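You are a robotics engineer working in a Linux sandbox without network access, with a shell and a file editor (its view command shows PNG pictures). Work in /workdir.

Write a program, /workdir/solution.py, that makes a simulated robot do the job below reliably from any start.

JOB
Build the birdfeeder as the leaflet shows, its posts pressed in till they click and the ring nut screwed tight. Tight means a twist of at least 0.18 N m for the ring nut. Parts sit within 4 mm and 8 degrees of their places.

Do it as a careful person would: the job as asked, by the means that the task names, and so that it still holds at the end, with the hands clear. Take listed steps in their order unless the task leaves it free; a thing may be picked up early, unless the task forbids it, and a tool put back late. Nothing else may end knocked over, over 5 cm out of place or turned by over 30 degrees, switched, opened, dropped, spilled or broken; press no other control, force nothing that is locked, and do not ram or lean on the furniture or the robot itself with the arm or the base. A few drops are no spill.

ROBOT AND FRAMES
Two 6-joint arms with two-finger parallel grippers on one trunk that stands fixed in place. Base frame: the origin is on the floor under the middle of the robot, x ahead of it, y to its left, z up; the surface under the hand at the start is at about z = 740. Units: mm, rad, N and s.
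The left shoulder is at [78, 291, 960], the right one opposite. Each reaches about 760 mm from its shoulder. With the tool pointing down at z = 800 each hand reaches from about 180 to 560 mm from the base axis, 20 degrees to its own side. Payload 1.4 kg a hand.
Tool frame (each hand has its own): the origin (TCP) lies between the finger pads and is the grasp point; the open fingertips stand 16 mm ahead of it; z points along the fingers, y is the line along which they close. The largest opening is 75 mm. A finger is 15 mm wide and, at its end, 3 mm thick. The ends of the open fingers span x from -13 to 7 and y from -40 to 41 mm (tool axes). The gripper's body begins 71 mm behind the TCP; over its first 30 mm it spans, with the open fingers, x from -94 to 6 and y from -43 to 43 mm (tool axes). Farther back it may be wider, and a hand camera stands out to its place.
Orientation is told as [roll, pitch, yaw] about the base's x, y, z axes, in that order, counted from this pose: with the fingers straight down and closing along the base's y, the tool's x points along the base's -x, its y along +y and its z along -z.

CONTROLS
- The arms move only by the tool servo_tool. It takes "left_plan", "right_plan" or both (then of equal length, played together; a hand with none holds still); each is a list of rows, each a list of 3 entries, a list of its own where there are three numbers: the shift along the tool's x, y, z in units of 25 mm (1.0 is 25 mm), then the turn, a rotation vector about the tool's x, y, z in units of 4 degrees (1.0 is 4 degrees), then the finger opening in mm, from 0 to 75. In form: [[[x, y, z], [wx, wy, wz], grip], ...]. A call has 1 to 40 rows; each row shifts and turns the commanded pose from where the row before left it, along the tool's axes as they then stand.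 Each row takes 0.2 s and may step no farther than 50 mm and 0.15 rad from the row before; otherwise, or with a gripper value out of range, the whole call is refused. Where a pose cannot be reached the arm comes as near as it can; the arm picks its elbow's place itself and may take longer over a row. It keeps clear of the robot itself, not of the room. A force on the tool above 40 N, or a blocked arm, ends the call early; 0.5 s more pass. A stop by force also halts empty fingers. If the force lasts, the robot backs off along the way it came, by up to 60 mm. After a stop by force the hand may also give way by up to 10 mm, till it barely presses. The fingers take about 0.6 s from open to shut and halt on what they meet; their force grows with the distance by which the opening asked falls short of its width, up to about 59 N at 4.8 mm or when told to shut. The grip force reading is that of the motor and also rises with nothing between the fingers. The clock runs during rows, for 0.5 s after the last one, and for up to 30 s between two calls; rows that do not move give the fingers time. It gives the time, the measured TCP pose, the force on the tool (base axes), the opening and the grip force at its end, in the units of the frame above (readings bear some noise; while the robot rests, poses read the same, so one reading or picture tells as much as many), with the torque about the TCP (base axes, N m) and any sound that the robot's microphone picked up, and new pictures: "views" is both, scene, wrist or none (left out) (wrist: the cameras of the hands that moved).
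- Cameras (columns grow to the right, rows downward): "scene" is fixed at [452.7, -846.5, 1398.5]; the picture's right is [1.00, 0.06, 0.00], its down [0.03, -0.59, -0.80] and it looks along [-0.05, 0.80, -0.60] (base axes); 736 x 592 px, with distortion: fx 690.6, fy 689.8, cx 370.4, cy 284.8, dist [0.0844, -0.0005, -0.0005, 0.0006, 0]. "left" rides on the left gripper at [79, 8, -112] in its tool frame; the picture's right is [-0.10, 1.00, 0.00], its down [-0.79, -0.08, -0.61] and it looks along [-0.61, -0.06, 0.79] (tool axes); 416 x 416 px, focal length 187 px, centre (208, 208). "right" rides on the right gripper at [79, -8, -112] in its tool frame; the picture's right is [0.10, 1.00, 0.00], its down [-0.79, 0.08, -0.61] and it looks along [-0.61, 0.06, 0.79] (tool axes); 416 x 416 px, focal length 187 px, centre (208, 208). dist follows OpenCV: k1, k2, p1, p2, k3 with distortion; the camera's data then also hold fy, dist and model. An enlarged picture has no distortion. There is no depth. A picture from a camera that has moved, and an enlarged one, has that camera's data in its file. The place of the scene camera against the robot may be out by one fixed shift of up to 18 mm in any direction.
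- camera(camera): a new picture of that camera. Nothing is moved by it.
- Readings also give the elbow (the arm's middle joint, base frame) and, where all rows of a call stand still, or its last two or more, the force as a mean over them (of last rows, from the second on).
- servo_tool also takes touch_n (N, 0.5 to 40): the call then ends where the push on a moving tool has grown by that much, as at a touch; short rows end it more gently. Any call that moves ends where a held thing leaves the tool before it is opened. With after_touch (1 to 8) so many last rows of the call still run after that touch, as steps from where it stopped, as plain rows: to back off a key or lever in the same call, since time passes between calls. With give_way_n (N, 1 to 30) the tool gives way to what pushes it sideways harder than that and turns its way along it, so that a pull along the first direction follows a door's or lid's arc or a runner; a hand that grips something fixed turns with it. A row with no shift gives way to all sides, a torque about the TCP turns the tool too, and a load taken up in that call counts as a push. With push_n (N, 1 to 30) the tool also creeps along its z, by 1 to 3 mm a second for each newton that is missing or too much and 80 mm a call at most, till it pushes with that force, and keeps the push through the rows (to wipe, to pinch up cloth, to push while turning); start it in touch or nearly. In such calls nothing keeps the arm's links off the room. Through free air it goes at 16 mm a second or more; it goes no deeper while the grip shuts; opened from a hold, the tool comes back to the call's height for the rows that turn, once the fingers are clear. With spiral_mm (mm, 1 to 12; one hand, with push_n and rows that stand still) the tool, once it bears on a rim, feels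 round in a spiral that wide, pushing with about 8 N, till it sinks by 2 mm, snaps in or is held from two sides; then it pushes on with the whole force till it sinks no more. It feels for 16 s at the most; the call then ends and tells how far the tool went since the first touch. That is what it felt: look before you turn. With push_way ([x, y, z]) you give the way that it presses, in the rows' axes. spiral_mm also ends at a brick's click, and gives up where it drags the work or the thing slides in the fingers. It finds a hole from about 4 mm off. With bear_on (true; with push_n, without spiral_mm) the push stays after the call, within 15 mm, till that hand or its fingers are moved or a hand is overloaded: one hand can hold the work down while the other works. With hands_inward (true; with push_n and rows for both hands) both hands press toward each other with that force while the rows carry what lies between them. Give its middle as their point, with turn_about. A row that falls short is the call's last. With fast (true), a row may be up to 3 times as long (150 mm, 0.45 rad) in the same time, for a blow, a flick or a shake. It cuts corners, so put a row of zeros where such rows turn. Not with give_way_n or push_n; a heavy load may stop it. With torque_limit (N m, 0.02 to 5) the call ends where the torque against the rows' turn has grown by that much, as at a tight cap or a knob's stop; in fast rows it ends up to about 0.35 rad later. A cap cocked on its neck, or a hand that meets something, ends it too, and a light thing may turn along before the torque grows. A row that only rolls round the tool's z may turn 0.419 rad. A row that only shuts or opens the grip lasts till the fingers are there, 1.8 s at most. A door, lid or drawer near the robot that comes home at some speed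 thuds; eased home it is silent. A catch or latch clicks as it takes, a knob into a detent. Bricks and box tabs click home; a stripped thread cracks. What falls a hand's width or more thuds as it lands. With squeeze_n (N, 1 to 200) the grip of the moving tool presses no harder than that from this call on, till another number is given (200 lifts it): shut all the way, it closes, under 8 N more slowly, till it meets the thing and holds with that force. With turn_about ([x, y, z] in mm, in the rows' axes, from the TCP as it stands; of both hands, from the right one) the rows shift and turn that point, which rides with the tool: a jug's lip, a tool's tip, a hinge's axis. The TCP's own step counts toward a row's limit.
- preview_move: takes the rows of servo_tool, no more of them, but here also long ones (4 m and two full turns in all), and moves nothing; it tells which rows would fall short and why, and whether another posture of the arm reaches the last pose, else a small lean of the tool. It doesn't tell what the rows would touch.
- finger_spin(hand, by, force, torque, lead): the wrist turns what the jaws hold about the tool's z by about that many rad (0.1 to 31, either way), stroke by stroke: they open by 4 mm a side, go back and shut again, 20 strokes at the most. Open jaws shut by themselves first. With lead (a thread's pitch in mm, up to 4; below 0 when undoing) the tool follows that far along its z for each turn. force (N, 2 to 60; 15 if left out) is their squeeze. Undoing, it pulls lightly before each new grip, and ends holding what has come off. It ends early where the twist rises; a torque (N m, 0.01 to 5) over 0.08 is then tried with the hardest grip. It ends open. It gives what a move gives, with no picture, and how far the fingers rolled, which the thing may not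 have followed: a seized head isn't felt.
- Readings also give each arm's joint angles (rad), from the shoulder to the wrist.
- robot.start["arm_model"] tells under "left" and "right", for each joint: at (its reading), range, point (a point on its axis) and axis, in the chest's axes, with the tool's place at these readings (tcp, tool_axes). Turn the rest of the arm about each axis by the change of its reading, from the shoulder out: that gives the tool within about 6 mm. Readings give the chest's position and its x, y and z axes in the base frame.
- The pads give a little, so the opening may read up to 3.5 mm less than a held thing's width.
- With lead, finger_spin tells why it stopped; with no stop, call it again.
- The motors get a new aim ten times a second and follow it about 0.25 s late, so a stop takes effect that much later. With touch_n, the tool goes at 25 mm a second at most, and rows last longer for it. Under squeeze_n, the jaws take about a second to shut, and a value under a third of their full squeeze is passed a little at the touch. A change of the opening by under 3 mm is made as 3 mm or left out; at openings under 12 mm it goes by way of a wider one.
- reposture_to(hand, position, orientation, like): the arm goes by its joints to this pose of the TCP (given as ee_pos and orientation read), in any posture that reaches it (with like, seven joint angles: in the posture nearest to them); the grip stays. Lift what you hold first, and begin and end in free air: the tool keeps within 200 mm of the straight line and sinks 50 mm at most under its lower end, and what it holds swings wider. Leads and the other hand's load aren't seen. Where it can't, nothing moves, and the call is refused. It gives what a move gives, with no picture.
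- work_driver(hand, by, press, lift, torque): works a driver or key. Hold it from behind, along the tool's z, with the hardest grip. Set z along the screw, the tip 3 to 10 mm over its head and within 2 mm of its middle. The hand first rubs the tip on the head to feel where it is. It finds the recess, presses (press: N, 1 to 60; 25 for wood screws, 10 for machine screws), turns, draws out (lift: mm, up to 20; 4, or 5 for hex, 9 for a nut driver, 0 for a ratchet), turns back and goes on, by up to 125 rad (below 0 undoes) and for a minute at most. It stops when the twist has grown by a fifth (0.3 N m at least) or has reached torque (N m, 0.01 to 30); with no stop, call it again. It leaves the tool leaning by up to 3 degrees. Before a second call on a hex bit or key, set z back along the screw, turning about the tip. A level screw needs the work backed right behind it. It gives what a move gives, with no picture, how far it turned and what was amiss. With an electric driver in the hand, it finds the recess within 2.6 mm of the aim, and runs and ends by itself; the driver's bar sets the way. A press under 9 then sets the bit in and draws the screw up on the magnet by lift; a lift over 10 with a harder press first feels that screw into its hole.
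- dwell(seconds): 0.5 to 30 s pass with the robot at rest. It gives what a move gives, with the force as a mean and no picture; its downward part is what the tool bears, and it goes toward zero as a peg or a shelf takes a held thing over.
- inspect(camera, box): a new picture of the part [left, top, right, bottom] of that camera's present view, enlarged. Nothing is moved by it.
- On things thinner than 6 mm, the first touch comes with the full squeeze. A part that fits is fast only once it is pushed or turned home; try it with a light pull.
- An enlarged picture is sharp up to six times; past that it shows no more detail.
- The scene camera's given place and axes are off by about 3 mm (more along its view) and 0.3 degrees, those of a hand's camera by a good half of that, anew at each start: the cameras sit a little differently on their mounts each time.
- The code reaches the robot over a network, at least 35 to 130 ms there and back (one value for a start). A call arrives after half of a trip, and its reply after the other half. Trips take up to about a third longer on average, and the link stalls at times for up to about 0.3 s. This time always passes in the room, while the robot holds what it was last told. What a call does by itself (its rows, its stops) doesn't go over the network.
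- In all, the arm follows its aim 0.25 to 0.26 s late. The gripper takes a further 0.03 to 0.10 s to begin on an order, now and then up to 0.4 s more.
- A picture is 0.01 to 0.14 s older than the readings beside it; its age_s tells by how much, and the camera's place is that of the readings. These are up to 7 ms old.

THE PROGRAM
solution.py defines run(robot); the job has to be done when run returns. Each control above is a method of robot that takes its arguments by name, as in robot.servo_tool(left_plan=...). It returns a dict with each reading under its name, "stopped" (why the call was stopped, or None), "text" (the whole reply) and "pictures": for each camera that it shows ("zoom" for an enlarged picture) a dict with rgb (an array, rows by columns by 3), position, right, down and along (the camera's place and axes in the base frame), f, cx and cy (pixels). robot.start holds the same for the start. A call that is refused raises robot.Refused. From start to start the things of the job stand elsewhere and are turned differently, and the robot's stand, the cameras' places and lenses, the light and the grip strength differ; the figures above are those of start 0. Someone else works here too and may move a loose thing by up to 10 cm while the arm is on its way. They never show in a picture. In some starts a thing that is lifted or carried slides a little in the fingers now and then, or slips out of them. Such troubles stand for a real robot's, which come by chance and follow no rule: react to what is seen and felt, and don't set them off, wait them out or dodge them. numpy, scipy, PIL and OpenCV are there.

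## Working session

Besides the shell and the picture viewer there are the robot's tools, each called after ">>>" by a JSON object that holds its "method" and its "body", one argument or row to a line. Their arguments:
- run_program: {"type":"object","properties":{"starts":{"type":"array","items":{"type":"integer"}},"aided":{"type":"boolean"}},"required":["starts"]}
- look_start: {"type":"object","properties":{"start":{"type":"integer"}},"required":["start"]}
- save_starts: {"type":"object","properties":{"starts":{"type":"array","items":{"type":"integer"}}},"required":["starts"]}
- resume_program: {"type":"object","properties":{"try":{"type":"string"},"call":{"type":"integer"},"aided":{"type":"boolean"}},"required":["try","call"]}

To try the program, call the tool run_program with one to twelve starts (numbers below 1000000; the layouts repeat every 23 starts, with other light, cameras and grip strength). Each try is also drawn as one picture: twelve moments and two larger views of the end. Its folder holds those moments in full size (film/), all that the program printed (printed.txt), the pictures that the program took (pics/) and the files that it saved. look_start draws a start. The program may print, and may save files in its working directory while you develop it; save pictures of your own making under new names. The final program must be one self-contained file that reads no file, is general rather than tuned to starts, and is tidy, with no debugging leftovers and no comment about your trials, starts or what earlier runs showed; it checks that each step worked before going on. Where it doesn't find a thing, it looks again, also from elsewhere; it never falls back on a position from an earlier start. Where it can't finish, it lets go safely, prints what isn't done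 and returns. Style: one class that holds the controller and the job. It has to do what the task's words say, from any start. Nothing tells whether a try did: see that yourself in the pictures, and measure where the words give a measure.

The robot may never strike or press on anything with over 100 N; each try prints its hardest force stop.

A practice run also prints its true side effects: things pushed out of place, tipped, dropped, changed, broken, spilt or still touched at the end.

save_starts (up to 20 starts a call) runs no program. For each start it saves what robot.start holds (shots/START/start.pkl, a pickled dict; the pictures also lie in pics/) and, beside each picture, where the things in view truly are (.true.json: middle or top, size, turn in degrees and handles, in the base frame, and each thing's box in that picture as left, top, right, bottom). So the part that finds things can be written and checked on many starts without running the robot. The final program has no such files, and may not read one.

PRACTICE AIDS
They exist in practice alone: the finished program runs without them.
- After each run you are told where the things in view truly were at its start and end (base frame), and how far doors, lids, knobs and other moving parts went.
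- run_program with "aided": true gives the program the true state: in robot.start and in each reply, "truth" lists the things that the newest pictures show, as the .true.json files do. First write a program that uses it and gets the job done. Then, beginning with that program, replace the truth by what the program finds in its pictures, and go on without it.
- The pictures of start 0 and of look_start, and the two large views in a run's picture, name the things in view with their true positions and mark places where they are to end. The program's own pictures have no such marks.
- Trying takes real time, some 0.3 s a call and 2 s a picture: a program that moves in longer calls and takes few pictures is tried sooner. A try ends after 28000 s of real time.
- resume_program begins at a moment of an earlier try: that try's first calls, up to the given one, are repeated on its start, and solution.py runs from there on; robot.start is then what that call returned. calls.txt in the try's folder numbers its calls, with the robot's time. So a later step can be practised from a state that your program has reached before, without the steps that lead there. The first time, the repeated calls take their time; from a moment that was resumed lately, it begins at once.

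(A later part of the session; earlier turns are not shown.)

```bash
cd /workdir && cat src/c_vision.py
```

```text
# ---------------------------------------------------------------- pictures

PICTURE = 416
INDEPENDENT_SAMPLES = 20
CLOSE, NEAR, FAR = (2.5, 2, 1.5), (6, 4, 3, 2, 2, 1.5), (12, 8, 6, 4, 3, 2, 2, 1.5)


def gradients(image):
    smooth = cv2.GaussianBlur(image.astype(np.float32), (0, 0), 0.8)
    return dict(dx=cv2.Scharr(smooth, -1, 1, 0) / 32, dy=cv2.Scharr(smooth, -1, 0, 1) / 32)


def view_of(picture, camera, balls):
    """A picture with its gradients, the camera's pose, and the hand's balls that may hide things."""
    return Record(rgb=picture['rgb'], f=picture['f'], centre=np.array([picture['cx'], picture['cy']]) - 0.5,
                  camera=camera, balls=balls[(balls[:, :3] - camera[:3, 3]) @ camera[:3, 2] > balls[:, 3] + 15],
                  **gradients(picture['rgb']))


def shadowless(view):
    """The view at half its size, with gradients of hue alone."""
    rgb = cv2.resize(view.rgb, None, fx=0.5, fy=0.5, interpolation=cv2.INTER_AREA)
    return Record(rgb=rgb, f=view.f / 2, centre=view.centre / 2 - 0.25, camera=view.camera, balls=view.balls,
                  **gradients(60 * np.diff(np.log(rgb + 12.0))))


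def pixels(view, points):
    local = carry(inv(view.camera), points)
    return local[..., :2] / np.maximum(local[..., 2:], 1e-3) * view.f + view.centre


def at_height(view, spots, height):
    rays = np.c_[(np.atleast_2d(spots) - view.centre) / view.f, np.ones(np.size(spots) // 2)] @ view.camera[:3, :3].T
    return view.camera[:3, 3] + rays * (height - view.camera[2, 3]) / np.minimum(rays[:, 2:], -1e-3)


def outline(shape, eye):
    """Points and directions of the shape's edges and contours, as seen from eye."""
    points, along, radius, core = np.split(shape.edges, (3, 6, 7), axis=1)
    out = unit(np.cross(along, points - eye))
    out = radius * out + core * np.sign(out.round(3))
    bars = radius[:, 0] > 0
    x, y, z, r, slope, side = shape.flanks.T
    ratio = (r + slope * (eye[2] - z)) / np.maximum(np.hypot(eye[0] - x, eye[1] - y), 1e-6)
    angle = np.arctan2(eye[1] - y, eye[0] - x) + side * np.arccos(np.clip(ratio, -1, 1))
    rim = np.c_[x + r * cos(angle), y + r * sin(angle), z]
    up = unit(np.c_[slope * cos(angle), slope * sin(angle), np.ones(len(z))]) * (np.abs(ratio) < 1)[:, None]
    return np.vstack([points + out, (points - out)[bars], rim]), np.vstack([along, along[bars], up])


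def hidden(shape, eye, points, grow=-0.15):
    """Which points the shape's solids hide from eye."""
    rays = points - eye
    rays[np.abs(rays) < 1e-9] = 1e-9
    middle, half = shape.blocks[:, None, :3], shape.blocks[:, None, 3:] + grow
    a, b = (middle - half - eye) / rays, (middle + half - eye) / rays
    enter, leave = np.minimum(a, b).max(2), np.maximum(a, b).min(2)
    out = ((enter < leave) & (enter < 1) & (leave > 0)).any(0)
    for x, y, foot, top, r, slope in shape.lathes:
        a, b = (foot - grow - eye[2]) / rays[:, 2], (top + grow - eye[2]) / rays[:, 2]
        enter, leave = np.maximum(np.minimum(a, b), 0), np.minimum(np.maximum(a, b), 1)
        off, r, growth = eye[:2] - (x, y), r + grow + slope * (eye[2] - foot), slope * rays[:, 2]
        a, b = (rays[:, :2] ** 2).sum(1) - growth ** 2, rays[:, :2] @ off - r * growth
        t = np.array([enter, leave, np.clip(-b / np.where(np.abs(a) < 1e-9, 1e-9, a), enter, leave)])
        out |= (enter < leave) & (((a * t + 2 * b) * t).min(0) + off @ off < r * r)
    return out


def in_sight(view, points, obstacles):
    eye = view.camera[:3, 3]
    spots = pixels(view, points)
    seen = (spots > 3).all(1) & (spots < np.array(view.rgb.shape[1::-1]) - 4).all(1)
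    seen &= (points - eye) @ view.camera[:3, 2] > 20
    rays, centres = unit(points - eye), view.balls[:, :3] - eye
    reach = np.minimum(rays @ centres.T, norm(points - eye, axis=1)[:, None])
    seen &= ((centres ** 2).sum(1) - reach * (2 * rays @ centres.T - reach) > (view.balls[:, 3] + 0.7) ** 2).all(1)
    for shape, where in obstacles:
        back = inv(where)
        seen[seen] = ~hidden(shape, carry(back, eye), carry(back, points[seen]), 0.3)
    return seen


def samples(view, shape, where, obstacles=()):
    """The shape's visible edge points: in its own frame, in the picture, and their normals there."""
    eye = carry(inv(where), view.camera[:3, 3])
    points, along = outline(shape, eye)
    seen = ~hidden(shape, eye, points) & (norm(np.cross(along, unit(points - eye)), axis=1) > 0.2)
    seen[seen] = in_sight(view, carry(where, points[seen]), obstacles)
    points, along = points[seen], along[seen]
    spots = pixels(view, carry(where, points))
    along = unit(pixels(view, carry(where, points + 0.1 * along)) - spots)
    return points, spots, along[:, ::-1] * (-1, 1)


def edge_strength(view, spots, normals, taps=(0,)):
    """The colour gradient across edges, at several spots for each normal."""
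    maps = [(spots + tap * normals[:, None, ::-1] * (1, -1)).astype(np.float32) for tap in taps]
    dx, dy = (sum(cv2.remap(d, m, None, cv2.INTER_LINEAR) for m in maps) for d in (view.dx, view.dy))
    nx, ny = normals.T.astype(np.float32)[:, :, None, None]
    return np.maximum(norm(dx * nx + dy * ny, axis=2) - norm(dx * ny - dy * nx, axis=2), 0) / len(taps)


def nearest_edges(view, spots, normals, reach):
    """How far along its normal each spot has an edge, and a weight for it."""
    steps = np.arange(-reach - 1, reach + 1.01, 0.5)
    g = edge_strength(view, spots[:, None] + steps[:, None] * normals[:, None], normals, (-1.5, 0, 1.5))
    middle = g[:, 2:-2]
    peak = (middle >= g[:, 1:-3]) & (middle > g[:, 3:-1]) & (middle >= g[:, :-4]) & (middle >= g[:, 4:])
    score = peak * middle / (middle + 8) * np.exp(-(steps[2:-2] / reach) ** 2)
    k, rows = score.argmax(1) + 2, np.arange(len(spots))
    a, b, c = g[rows, k - 2], g[rows, k], g[rows, k + 2]
    offset = steps[k] + np.clip(0.5 * (a - c) / np.minimum(a - 2 * b + c, -1e-6), -0.5, 0.5)
    return offset, (score.max(1) > 0) * b * b / (b * b + 16)


def best_slide(view, spots, normals, reach):
    """The shift in the picture that lays the spots on edges best, and how well."""
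    pick = np.linspace(0, len(spots) - 1, min(len(spots), 150)).astype(int)
    steps = np.linspace(-reach, reach, 2 * int(min(reach / 1.5, 20)) + 1)
    grid = np.stack(np.meshgrid(steps, steps), -1).reshape(-1, 2)
    g = edge_strength(view, spots[pick, None] + grid, normals[pick])
    score = (g / (g + 6)).mean(0) * np.exp(-0.15 * (grid ** 2).sum(1) / reach ** 2)
    return grid[score.argmax()], score.max()


def fit(views, shape, start, spread, obstacles=(), search=0, anchor=None, reaches=NEAR, where=None):
    """Fits the shape's pose to the edges in the views.

    spread is how far its anchor point is expected to lie from start: mm along and degrees about
    the outer axes. The result's quality is the share of the edge points in view that were found,
    and its doubt is the covariance of a step about its pivot.
    """
    anchor = shape.middle if anchor is None else anchor
    prior = np.diag(np.r_[spread[:3], radians(spread[3:])] ** -2.0)
    where, first = start if where is None else where, carry(start, anchor)
    for reach in reaches:
        found = []
        for view in views:
            points, spots, normals = samples(view, shape, where, obstacles)
            if len(points) > 5:
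                spots = spots + (best_slide(view, spots, normals, search)[0] if search else 0)
                offset, weight = nearest_edges(view, spots, normals, reach)
                found.append((view, points, spots + offset[:, None] * normals, normals, weight))
        if not found:
            return Record(pose=start, quality=0.0, count=0, seen=0, pivot=first, doubt=inv(prior))
        for scale in (0.6 * reach + search, 0.45 * reach, 0.3 * reach, 0.3 * reach):
            pivot = carry(where, anchor)
            information, good = prior.copy(), []
            pull = -prior @ np.r_[pivot - first, turn_of(where @ inv(start))]
            for view, points, targets, normals, weight in found:
                world = carry(where, points)
                local = carry(inv(view.camera), world)
                flat = local[:, :2] / local[:, 2:]
                miss = ((targets - flat * view.f - view.centre) * normals).sum(1)
                slope = np.c_[normals, -(normals * flat).sum(1)] * view.f / local[:, 2:] @ view.camera[:3, :3].T
                slope = np.c_[slope, np.cross(world - pivot, slope)]
                trust = weight / (1 + (miss / scale) ** 2) ** 2
                trust *= min(1, INDEPENDENT_SAMPLES / (trust.sum() + 1e-9))
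                information += slope.T @ (slope * trust[:, None])
                pull += slope.T @ (trust * miss)
                good += list((np.abs(miss) < 1.2) & (weight > 0.2))
            where = nudged(where, np.linalg.solve(information, pull), pivot)
        search = 0
    return Record(pose=where, quality=np.mean(good), count=sum(good), seen=len(good), pivot=pivot,
                  doubt=inv(information))


def worth(found):
    return found.count * found.quality


def doubt_at(found, point, frame=np.eye(4)):
    """A fit's covariance for a step about a point; frame is that in which the fit was made."""
    turn = frame[:3, :3]
    change = np.block([[turn, np.cross(point - carry(frame, found.pivot), np.eye(3)) @ turn], [np.zeros((3, 3)), turn]])
    return change @ found.doubt @ change.T


def depth_doubt(view, point, spread):
    ray = np.r_[unit(point - view.camera[:3, 3]) * spread, 0, 0, 0]
    return np.outer(ray, ray)


def locate(views, shape, start, spread, obstacles, anchor, slide, enough=0.8):
    """Fits from beginnings up to slide mm to the sides, till a fit is good enough. A wide search is
    followed by a narrow one."""
    scale = views[0].f / norm(views[0].camera[:3, 3] - carry(start, anchor))
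    best = fit(views, shape, start, spread, obstacles, slide * scale, anchor, FAR)
    count = int(np.clip((slide * scale / 9) ** 2, 4, 36))
    for k in range(count):
        if best.quality > enough:
            break
        step = np.r_[0, 0, 0, radians(spread[3:]) * sin(k * np.array([1.7, 2.9, 4.1]))]
        step[:2] = np.array([cos(2.4 * k), sin(2.4 * k)]) * slide * np.sqrt(k / count)
        found = fit(views, shape, start, spread, obstacles, np.clip(slide * scale / count ** 0.5, 6, 24), anchor, FAR,
                    nudged(start, step, carry(start, anchor)))
        best = max(best, found, key=worth)
    if slide > 30 and 0.3 < best.quality <= enough:
        spread = np.multiply(spread, (1, 1, 1, 1, 1, 0.5))
        return max(best, locate(views, shape, best.pose, spread, obstacles, anchor, 20, enough), key=worth)
    return best


CALIBRATION_SPREAD = np.r_[[12] * 3, [0.7] * 2, 0.8, 1, 1, [2.5] * 3, 0.1, 0.15, 0.5, [0.4] * 3, radians([0.2] * 3)]


def level(where):
    return shift(*where[:2, 3], TABLE) @ about(2, yaw_of(where))


def calibration(side, mount, sightings, datum=None):
    """The arm model and camera mount that explain the sightings, and each sighting's miss in mm.

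    A sighting holds the joint readings, the pose of a landmark on the table as the camera saw it
    there, the landmark's number, and how many mm it may be out. datum is the first landmark's pose, if known.
    """
    reads, seen, marks, spreads = (np.array(column) for column in zip(*sightings))
    marks = np.unique(marks, return_inverse=True)[1]
    as_read = links(arm_model(side), reads)[3]
    first = (as_read @ mount @ seen)[np.unique(marks, return_index=True)[1]]

    def unpacked(values):
        return arm_model(side, values), nudged(mount, values[14:20], np.zeros(3))

    def misses(values):
        model, camera = unpacked(values)
        x, y, yaw = values[20:].reshape(-1, 3)[marks].T
        tools, where = links(model, reads)[3], shift(x, y, TABLE) @ about(2, yaw)
        error = where @ inv(tools @ camera @ seen)
        middle = (tools[..., 3] + where[..., 3])[..., None] / 2
        return np.c_[(error @ middle - middle)[:, :3, 0], turn_of(error) * 200], (tools - as_read)[:, :3, 3].mean(0)

    def costs(values):
        miss, drift = misses(values)
        tie = [] if datum is None else gap(datum, shift(*values[20:22]) @ about(2, values[22]))[[0, 1, 5]] * (2, 2, 400)
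        return np.r_[(miss / spreads[:, None]).ravel(), drift / 4, tie, values[:20] / CALIBRATION_SPREAD]

    start = np.r_[np.zeros(20), np.ravel([(*where[:2, 3], yaw_of(where)) for where in first])]
    values = least_squares(costs, start, method='lm').x
    return *unpacked(values), np.abs(misses(values)[0]).max(1)


def tints(view):
    """Per pixel: the logarithms of red over green, green over blue, and green; and whether the table may show."""
    size = len(view.rgb)
    x, y, _ = at_height(view, np.indices((size, size))[::-1].reshape(2, -1).T, TABLE).T.reshape(3, size, size)
    free = np.ones((size, size), np.uint8)
    depth = (view.balls[:, :3] - view.camera[:3, 3]) @ view.camera[:3, 2]
    for spot, radius, far in zip(pixels(view, view.balls[:, :3]), view.balls[:, 3], depth):
        cv2.circle(free, tuple(int(c) for c in spot), int(1.15 * (radius + 3) * view.f / far), 0, -1)
    red, green, blue = np.moveaxis(np.log(cv2.GaussianBlur(view.rgb.astype(np.float32), (0, 0), 0.7) + 6), 2, 0)
    return np.dstack([red - green, green - blue, green]), (free > 0) & (x > 100) & (x < 950) & (np.abs(y) < 750)


def table_tint(view):
    tint, free = tints(view)
    table = tint[free & (tint[..., 2] > np.median(tint[free, 2]) - 0.3) & (view.rgb.max(2) < 246)]
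    return np.median(table[table[:, 1] <= np.percentile(table[:, 1], 70), :2], axis=0)


def colours(view, table):
    """Masks of the parts' colours, judged against the table's tint, and of where the table may show."""
    tint, free = tints(view)
    a, b, green = np.moveaxis(tint - (*table, 0), 2, 0)
    a = a + 0.13 * (view.rgb[..., 0] > 245)
    width = int(60 * view.f / max(view.camera[2, 3] - TABLE, 100)) | 1
    shade = green - cv2.morphologyEx(green, cv2.MORPH_CLOSE, np.ones((width, width), np.uint8))
    verdant, wood = a < -0.15, (a > 0.18) & (a < 0.55) & (b > 0.05) & (b < 0.55)
    amber = (a > 0.2) & (a < 0.7) & (b > 0.3)
    masks = dict(base=wood | verdant | amber, frame=wood, post=wood, pane=amber, rack=wood | amber, roof=verdant,
                 perch=verdant, cup=binary_fill_holes(a > 0.48),
                 cone=(b > 0.45) & (a > -0.05) & (a < 0.33) & (b > 2.5 * a),
                 nut=(a > -0.08) & (a < 0.45) & (b > 1.2 * a) & (b - 0.3 * shade > 0.22) & (b > 0.03),
                 washer=(shade < -0.5) & (np.abs(a) < 0.18) & (b < 0.08))
    return {kind: mask & free for kind, mask in masks.items()}, free


def silhouette(view, solids, where, border):
    """The outline of the solids filled in, with a margin round it, and its corner in the picture."""
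    polygons = [pixels(view, carry(where, corners)).clip(-400, 800) for corners in solids]
    every = np.vstack(polygons)
    corner = np.floor(every.min(0)).astype(int) - border
    canvas = np.zeros((np.ceil(every.max(0)).astype(int) + border + 1 - corner)[::-1], np.uint8)
    for polygon in polygons:
        cv2.fillConvexPoly(canvas, cv2.convexHull(np.round((polygon - corner) * 8).astype(np.int32)), 1, 8, 3)
    return canvas, corner


def likeness(view, mask, free, solids, where, reach):
    """Slides the solids' silhouette over the mask. Returns the best score and the pose there."""
    inside, corner = silhouette(view, solids, where, 6)
    around = cv2.dilate(inside, np.ones((11, 11), np.uint8)) - cv2.dilate(inside, np.ones((3, 3), np.uint8))
    size = (inside.shape[1] + 2 * reach, inside.shape[0] + 2 * reach)
    cut = np.array([[1, 0, reach - corner[0]], [0, 1, reach - corner[1]]], float)
    mask, free = (cv2.warpAffine(image, cut, size) for image in (mask, free))
    inside, around = (np.float32(image / max(image.sum(), 1)) for image in (inside, around))
    score = (cv2.matchTemplate(mask, 1.3 * inside - around, cv2.TM_CCORR)
             - 0.3 * cv2.matchTemplate(free, inside, cv2.TM_CCORR))
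    _, best, _, spot = cv2.minMaxLoc(score)
    middle = carry(where, np.vstack(solids).mean(0))
    return best, shift(*(at_height(view, pixels(view, middle) + spot - reach, middle[2])[0] - middle)) @ where


def guesses(view, mask, free, solids, attitudes):
    """For each patch of the mask, the poses on the table that would explain it, the best first."""
    corners = np.vstack(solids)
    size = np.ptp(corners, axis=0).max()
    count, _, stats, centres = cv2.connectedComponentsWithStats(
        cv2.morphologyEx(mask.astype(np.uint8), cv2.MORPH_CLOSE, np.ones((3, 3), np.uint8)))
    out = []
    for (_, _, width, height, area), centre in zip(stats[1:], centres[1:]):
        scale = view.f / ((at_height(view, centre, TABLE)[0] - view.camera[:3, 3]) @ view.camera[:3, 2])
        if area < 12 or not 0.5 < max(width, height) / (size * scale) < 5:
            continue
        shrink = min(1.0, 48 / (size * scale))
        small = Record(camera=view.camera, f=view.f * shrink, centre=(view.centre + 0.5) * shrink - 0.5)
        images = [cv2.resize(np.float32(image), None, fx=shrink, fy=shrink, interpolation=cv2.INTER_AREA)
                  for image in (mask, free)]
        options = []
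        for family in attitudes:
            tries = []
            for attitude in family:
                middle = carry(attitude, corners.mean(0)) + (0, 0, TABLE)
                where = shift(*(at_height(view, centre, middle[2])[0] - middle)) @ shift(z=TABLE) @ attitude
                for reach in (int(max(width, height) * shrink / 2) + 4, 5, 2):
                    score, where = likeness(small, *images, solids, where, reach)
                tries.append(Record(score=score, pose=where))
            options.append(max(tries, key=lambda option: option.score))
        out.append(sorted(options, key=lambda option: -option.score))
    return sorted(out, key=lambda options: -options[0].score)



def unexplained(view, things):
    """The view without the edges of the things, given as (shape, pose)."""
    across = np.zeros((*view.rgb.shape[:2], 2), np.float32)
    for shape, where in things:
        for spot, normal in zip(*samples(view, shape, where)[1:]):
            along = normal[::-1] * (14, -14)
            cv2.line(across, np.int32(spot - along), np.int32(spot + along), normal, 7)
    keep = np.abs(view.dx * across[..., :1] + view.dy * across[..., 1:]) < 0.96 * np.hypot(view.dx, view.dy)
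    return Record(**{**vars(view), 'dx': view.dx * keep, 'dy': view.dy * keep})


def posts_along_edges(view, corners):
    """Poses of a post that lies or leans along one of the longest straight edges that show between the corners."""
    region = np.zeros(view.rgb.shape[:2], np.uint8)
    cv2.fillConvexPoly(region, cv2.convexHull(np.int32(pixels(view, corners).clip(-2000, 2000))), 1)
    edges = cv2.Canny(np.int16(16 * view.dx), np.int16(16 * view.dy), 35, 80) * region * tints(view)[1]
    lines = cv2.HoughLinesP(edges, 1, pi / 180, 25, minLineLength=40, maxLineGap=12)
    lines = [] if lines is None else sorted(lines.reshape(-1, 2, 2), key=lambda ends: -norm(ends[0] - ends[1]))
    for ends, heights, way, slide in product(lines[:16], ((26, 26), (26, 90), (90, 26)), SIGNS, (53, 83)):
        a, b = (at_height(view, spot, TABLE + z)[0] for spot, z in zip(ends, heights))
        x, y, z = way * unit(b - a)
        yield shift(*(a + b) / 2) @ about(2, np.arctan2(y, x)) @ about(1, np.arccos(z)) @ shift(z=-slide)
```

```bash
cd /workdir && cat src/d_plan.py
```

```text
# ---------------------------------------------------------------- planning

HOVER, FARTHEST, RIM_OPENING, STROKE_OPENING, TWIST = 50, 595, 38.0, 50.0, 0.36
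PAD = np.array(list(product(np.linspace(-6, 7, 14), np.linspace(-6, 16, 23))))
LINE_OF_SIGHT = np.linspace((68, 0, -95, 4), (20, 0, -22, 14), 7)
ROUND = radians(np.arange(0, 360, 15))
TILTS = radians([-35, -25, -12, 0, 12, 24, 35, 45, 55, 65, 78, 90])


def opening_for(width):
    return np.clip(width + 12.0, 25, 75)


def pinch(point, headings, width, depth, cost=0.0, lean=0.0, skew=0.0, slope=0.0, upward=(-2, 2), rough=False,
          upright=False):
    """Ways to close the fingers on a point of a part, along lines with these headings and this slope.
    Fingers that come with a lean or a skew turn the part square to themselves. upward bounds the rise of the
    tool's x in the part's frame. A rough pinch is only good for laying the part elsewhere, an upright one
    only for a part that stands."""
    return [Record(point=np.array(point, float), across=unit(np.array([cos(a), sin(a), slope])), width=width,
                   opening=opening_for(width + 36 * abs(skew) + 22 * abs(lean)), askew=about(2, skew) @ about(0, lean),
                   depth=depth, cost=cost, upward=upward, rough=rough, upright=upright) for a in headings]


def kind_of(pinches, turns, mouth, clear=0.0, drop=0.0, throat=4.0, play=0.4, berth=0.0):
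    """How a part is held, and the turns that leave it alike. Heights above its seat: where it meets
    its guide, where it is clear of the feeder, and from where it may slide home by itself. play is how many
    degrees it may roll between the pads, and berth the least opening with which the fingers rise clear of it."""
    return Record(pinches=sum(pinches, []), turns=about(2, np.array(turns)), mouth=mouth,
                  clear=max(clear, mouth), drop=drop, inside=mouth - throat, play=play, berth=berth)


QUARTERS, HALVES, ACROSS = ROUND[::6], ROUND[::12], ROUND[6::12]
SEAT = Record(cone=FLOOR, post=FLOOR, pane=FLOOR + 15, cup=FLOOR, perch=FLOOR, frame=FLOOR + POST_SHOULDER,
              roof=FLOOR + POST_SHOULDER + 6, washer=206.5, nut=217.2)
WASHER_TOP = SEAT.washer + 5
ROD_END = shape_of(lathe(0, 0, SEAT.washer, ROD_TOP - 0.8, 2.72, 2.72, 30))
CROWN = joined(shape_of(lathe(0, 0, SEAT.washer, ROD_TOP, 2.72, 2.72, 14), circle(0, 0, ROD_TOP, 2.2, 8)),
               (SHAPES['roof'], shift(z=SEAT.roof)))
CAPPED_CROWN = joined(CROWN, (SHAPES['washer'], shift(z=SEAT.washer)))
KINDS = {
    'cone': kind_of([pinch((0, 0, 34.5), ROUND, 18, 7)], ROUND, ROD_TOP - SEAT.cone, drop=130),
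    'post': kind_of([pinch((0, 0, 112), QUARTERS, 18, 13), pinch((0, 0, 131.3), ROUND, 10, 4.6, 3, upright=True)]
                    + [pinch((0, 0, z), QUARTERS, 18, 6, abs(z - 50) / 20 - 8, rough=True) for z in range(10, 75, 12)],
                    QUARTERS, SOCKET_TOP - SEAT.post),
    'pane': kind_of([pinch((x, 0, 96), ACROSS, 3, 12, abs(x) / 20) for x in (-28, -14, 0, 14, 28)]
                    + [pinch((x, 0, z), ACROSS, 3, 12, 3) for x in (-28, 28) for z in (66, 81)], HALVES,
                    FLOOR + POST_TOP - SEAT.pane, drop=70, throat=14.5),
    'cup': kind_of([pinch((0, 0, 25), ROUND, 39, 9), pinch((0, 0, 25), ROUND, 39, 6, 2)],
                   ROUND, RING_TOP - SEAT.cup, RIM - SEAT.cup, throat=4.5, play=1.5),
    'perch': kind_of([pinch((x, 0, 36), ACROSS, 12, 8, abs(x) / 20 + 12 * abs(sin(2 * lean)), lean)
                      for x in (-40, -20, 0, 20, 40) for lean in radians([0, 14, -14, 28, -28])]
                     + [pinch((x, 0, 36), ACROSS, 12, 8, 16, lean, skew)
                        for x in (-25, 0, 25) for lean in radians([0, 20, -20]) for skew in radians([30, -30])]
                     + [pinch((15 * i, 0, 36), [0], 12, 5.2, slope=1e3 * j) for i, j in CORNERS],
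                     HALVES, RIM - SEAT.perch),
    'frame': kind_of([pinch((44.5 * cos(a) - x * sin(a), 44.5 * sin(a) + x * cos(a), 6), HALVES + a, 29, 5,
                            abs(x) / 10) for a in QUARTERS for x in (-14, 0, 14)],
                     QUARTERS, POST_TOP - POST_SHOULDER, ROD_TOP - SEAT.frame),
    'roof': kind_of([pinch((0, 0, 56.5), ROUND, 29, 9)], QUARTERS, ROD_TOP - SEAT.roof, throat=12, play=3),
    'washer': kind_of([pinch((0, 0, 2.5), ROUND, 26, 2.5)], ROUND, ROD_TOP - SEAT.washer),
    'nut': kind_of([pinch((0, 0, 7), ROUND, 17.7, 6.5, upward=(0.5, 2)), pinch((0, 0, EYE + 3), ACROSS, 6.2, 9),
                    pinch((0, 0, 2.5), ROUND, 17.7, 5.5, 1, upward=(-2, -0.5), rough=True),
                    pinch((0, 0, 21.5), [0], 43, 6, 6, slope=1e3, rough=True),
                    pinch((0, 0, 21.5), [0], 43, 6, 6, slope=-1e3, rough=True)]
                   + [pinch((0, 0, EYE), HALVES, 28.8, 6, 6 + 8 * abs(slope), slope=slope, rough=True)
                      for slope in (-0.75, -0.55, -0.3, 0, 0.3, 0.55, 0.75)],
                   ROUND, ROD_TOP - SEAT.nut, throat=3, play=1.5, berth=STROKE_OPENING),
}


def seats(kind):
    """Where the parts of a kind belong, in the base's frame."""
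    places = {'post': [about(2, a) @ shift(45, 45) for a in QUARTERS],
              'pane': [about(2, a) @ shift(0, 45) for a in QUARTERS],
              'perch': [about(2, a) @ shift(0, 107) for a in QUARTERS],
              'cup': [shift(79 * k, -79) for k in SIGNS]}.get(kind, [np.eye(4)])
    return [place @ shift(z=getattr(SEAT, kind)) for place in places]


def pad_poses(below, above):
    """Tool poses, one for each tilt, whose pads reach so far below the origin and lie evenly about it."""
    frames = about(1, pi - TILTS)
    ahead, up = (frames[:, k, (0, 2)] @ PAD.T for k in (0, 2))
    lowest = up.min(1)
    touching = up <= lowest[:, None] + below + above
    return shift(-(ahead * touching).sum(1) / touching.sum(1), 0, -lowest - below) @ frames


RIM_GRIPS = np.vstack([about(2, side) @ shift(x, 107, RIM - 4) @ about(2, turn) @ pad_poses(5, 4)[2:9]
                       for side in QUARTERS for x in (-78, 0, 78) for turn in HALVES])


def ways_to_take(kind, where, rough=False):
    """Tool poses for taking a part that lies at where, with the fingertips kept above what it lies on,
    and the grips that come of them; both in the part's frame. The hand leans to the faces of a post or a pane."""
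    rows, floor = [], underside(kind, where)
    for way in KINDS[kind].pinches:
        point, across = carry(where, way.point), where[:3, :3] @ way.across
        sloping = abs(across[2]) > (0.2 if way.rough else 0.135)
        allowed = way.rough <= rough and (not way.upright or where[2, 2] > 0.99)
        if allowed and (not sloping or kind in RACK_PLACES and abs(across[2]) < 0.75):
            tools = about(0, np.arcsin(across[2] * sloping)) @ pad_poses(min(way.depth, point[2] - floor - 0.8), way.depth)
            square_on = inv(where) @ shift(*point) @ about(2, np.arctan2(-across[0], across[1]))
            rows += [(pick, grip, way.width, way.opening, way.cost + abs(tilt - 0.15) * 2)
                     for pick, grip, tilt in zip(square_on @ way.askew @ tools, square_on @ tools, TILTS)
                     if way.upward[0] < grip[2, 0] < way.upward[1]]
    picks, grips, widths, openings, costs = (np.array([row[k] for row in rows], float) for k in range(5))
    return Record(picks=picks.reshape(-1, 4, 4), grips=grips.reshape(-1, 4, 4), widths=widths, openings=openings, costs=costs)


def clearance(balls, obstacles, enough=30.0):
    """For each set of balls, how near it comes to the table or to a (shape, pose) obstacle."""
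    points, radii = balls[..., :3].reshape(-1, 3), balls[..., 3].ravel()
    room = np.minimum(points[:, 2] - radii - TABLE + np.where(radii < 5, 10, 0), enough)
    for shape, where in obstacles:
        reach = np.abs(where[:3, :3]) @ (shape.high - shape.low) / 2 + enough
        near = np.arange(len(points))
        for axis, middle in zip((1, 0, 2), carry(where, shape.middle)[[1, 0, 2]]):
            near = near[np.abs(points[near, axis] - middle) < reach[axis] + radii[near]]
        if len(near):
            room[near] = np.minimum(room[near], distance(shape, carry(inv(where), points[near])) - radii[near])
    return room.reshape(balls.shape[:-1]).min(-1)


def merit(model, tools, openings, obstacles, enough=7.0):
    """How well the arm can stand at tool poses: up to enough, and -inf where it can't."""
    rows = np.c_[tools.reshape(-1, 16), np.broadcast_to(openings, tools.shape[:-2]).ravel()]
    joints = joints_for(model, tools.reshape(-1, 4, 4))
    spare, out = leeway(joints), np.full(len(rows), -np.inf)
    usable = np.flatnonzero(spare > 0.09)
    _, first, same = np.unique(np.round(rows[usable] @ np.sqrt(np.arange(2, 19)), 5),
                               return_index=True, return_inverse=True)
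    first = usable[first]
    for opening in np.unique(rows[first, 16]):
        chosen = first[rows[first, 16] == opening]
        for part in np.array_split(chosen, len(chosen) // 300 + 1):
            out[part] = clearance(arm_balls(model, joints[part], hand_balls(model.side, opening)), obstacles, enough)
    out[usable] = out[first][same]
    stretch = np.maximum(norm(rows[:, (3, 7)] - model.root[:2, 3], axis=1) - 400, 0)
    strain = 16 * np.maximum(0.3 - spare, 0) + 15 * np.maximum(0.8 - joints[:, 2], 0) + 0.012 * stretch
    return np.where(out > 1, out - strain, -np.inf).reshape(tools.shape[:-2])


def headroom(kind, where, tools):
    """How far tool poses must be raised for the fingertips to be clear above the part."""
    tips = carry(tools, [(7, 0, 16), (-6, 0, 16)])[..., 2].min(-1)
    return carry(where, np.vstack(hulls(SHAPES[kind])))[:, 2].max() + 7 - tips


def pick_merits(model, ways, kind, where, obstacles):
    """How well the arm can take a part that lies at where, and lift it, in each of the ways."""
    tools, openings = shift(z=4 * raised(kind, where)) @ where @ ways.picks, ways.openings
    value = merit(model, tools, openings, obstacles + [(SHAPES[kind], where)], 4) + 3
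    for heights in np.linspace(0, np.maximum(headroom(kind, where, tools) + 15, HOVER), 4):
        good = np.isfinite(value)
        value[good] = np.minimum(value[good], merit(model, (shift(z=heights) @ tools)[good], openings[good], obstacles))
    eyes = (shift(z=HOVER) @ tools @ shift(79, 0, -112))[:, :3, 3]
    return value - ways.costs - 6 * hidden(CHEST, carry(where, SHAPES[kind].middle), eyes, 8)


def place_merits(model, grips, widths, goals, obstacles, kind=None):
    """For each grip and goal, the merit of coming down to it, and the height to let go at.
    The goals are the seats of a kind of part, or else places on the table."""
    hover, drop, berth = (KINDS[kind].clear + 20, KINDS[kind].drop, KINDS[kind].berth) if kind else (HOVER, 0, 0)
    tools = goals[None] @ grips[:, None]
    openings = np.broadcast_to(np.maximum(widths[:, None] + 7.0, berth), tools.shape[:2])
    value = np.full(tools.shape[:2], np.inf)
    best, release = -value, np.zeros_like(value)
    for height in np.linspace(hover, 0, int(hover // 14) + 2):
        good = value > -np.inf
        value[good] = np.minimum(value[good], merit(model, shift(z=height) @ tools[good], openings[good], obstacles))
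        if height <= drop:
            better = value - height / 10 > best
            best[better], release[better] = value[better] - height / 10, height
    if kind and np.isfinite(best).any():
        good = np.isfinite(best)
        sight = placed_balls(shift(z=KINDS[kind].mouth) @ tools[good], LINE_OF_SIGHT)
        best[good] += np.clip(clearance(sight, obstacles, 0), -12, 0) / 2
    return best, release


def widest_stroke(model, foot, obstacles):
    """The worth of the best clockwise stroke round the ring of the nut on the rod, and its tool poses from
    the nut's foot. The camera should stay above the nut."""
    tools = yaws(360, 5)[::-1, None] @ shift(z=EYE) @ pad_poses(8, 8)
    value = np.minimum(*(merit(model, shift(*foot + (0, 0, z)) @ tools, STROKE_OPENING, obstacles) for z in (0, 8)))
    value = np.minimum.accumulate([np.roll(value, -k, 0) for k in range(31)]) + np.arange(31)[:, None, None]
    value -= 20 * np.maximum(TILTS - radians(55), 0)
    length, first, tilt = np.unravel_index(value.argmax(), value.shape)
    return value.max(), np.roll(tools[:, tilt], -first, 0)[:length + 1]


def parking(side):
    return shift(250, 440 * side, 1030) @ pointing(0.4 * side, 0.25)


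def route(model, start, goal, tool_balls, obstacles, random):
    """Corner points of a way through the joints' space that keeps clear of things, or None."""
    def room(joints):
        return clearance(arm_balls(model, joints, tool_balls), obstacles, 16)

    ends = np.array([start, goal])
    at_ends = room(ends)

    def clear(joints):
        away = norm((joints[:, None] - ends) * LEVERS, axis=2)
        return room(joints) >= np.minimum((at_ends - np.maximum(0.35 * at_ends, 1) + 0.12 * away).min(1), 15)

    def passable(a, b):
        return clear(np.linspace(a, b, int(norm((b - a) * LEVERS) / 9) + 2)).all()

    if passable(start, goal):
        return ends
    tools = links(model, ends)[3]
    nodes = [ends] + [joints_for(model, away) for step in (25, 60, 110, 170)
                      for away in (shift(z=step) @ tools, tools @ shift(z=-step))]
    nodes.append(joints_for(model, parking(model.side)))
    for count, spread in ((0, 0), (20, 60), (60, 100), (150, 150)):
        between = start + np.outer(random.uniform(-0.2, 1.2, count).clip(0, 1), goal - start) - (0, 0.25, 0.15, 0, 0, 0)
        nodes.append(between + random.normal(size=(count, 6)) * spread / np.maximum(LEVERS, 300))
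        points = np.vstack(nodes)[2:].clip(LOW + 0.09, HIGH - 0.09)
        points = np.vstack([ends, points[clear(points)]])
        cost = norm((points[:, None] - points) * LEVERS, axis=2) + 20
        proven = set()
        for _ in range(250):
            before = dijkstra(cost, indices=1, return_predecessors=True)[1]
            way = [0]
            while way[-1] > 1 or way == [0]:
                way.append(before[way[-1]])
            if way[-1] < 0:
                break
            for edge in zip(way, way[1:]):
                if edge not in proven and not passable(*points[list(edge)]):
                    cost[edge] = cost[edge[::-1]] = np.inf
                    cost[list(edge)] += 10
                    break
                proven.add(edge)
            else:
                return points[way]
    return None
```

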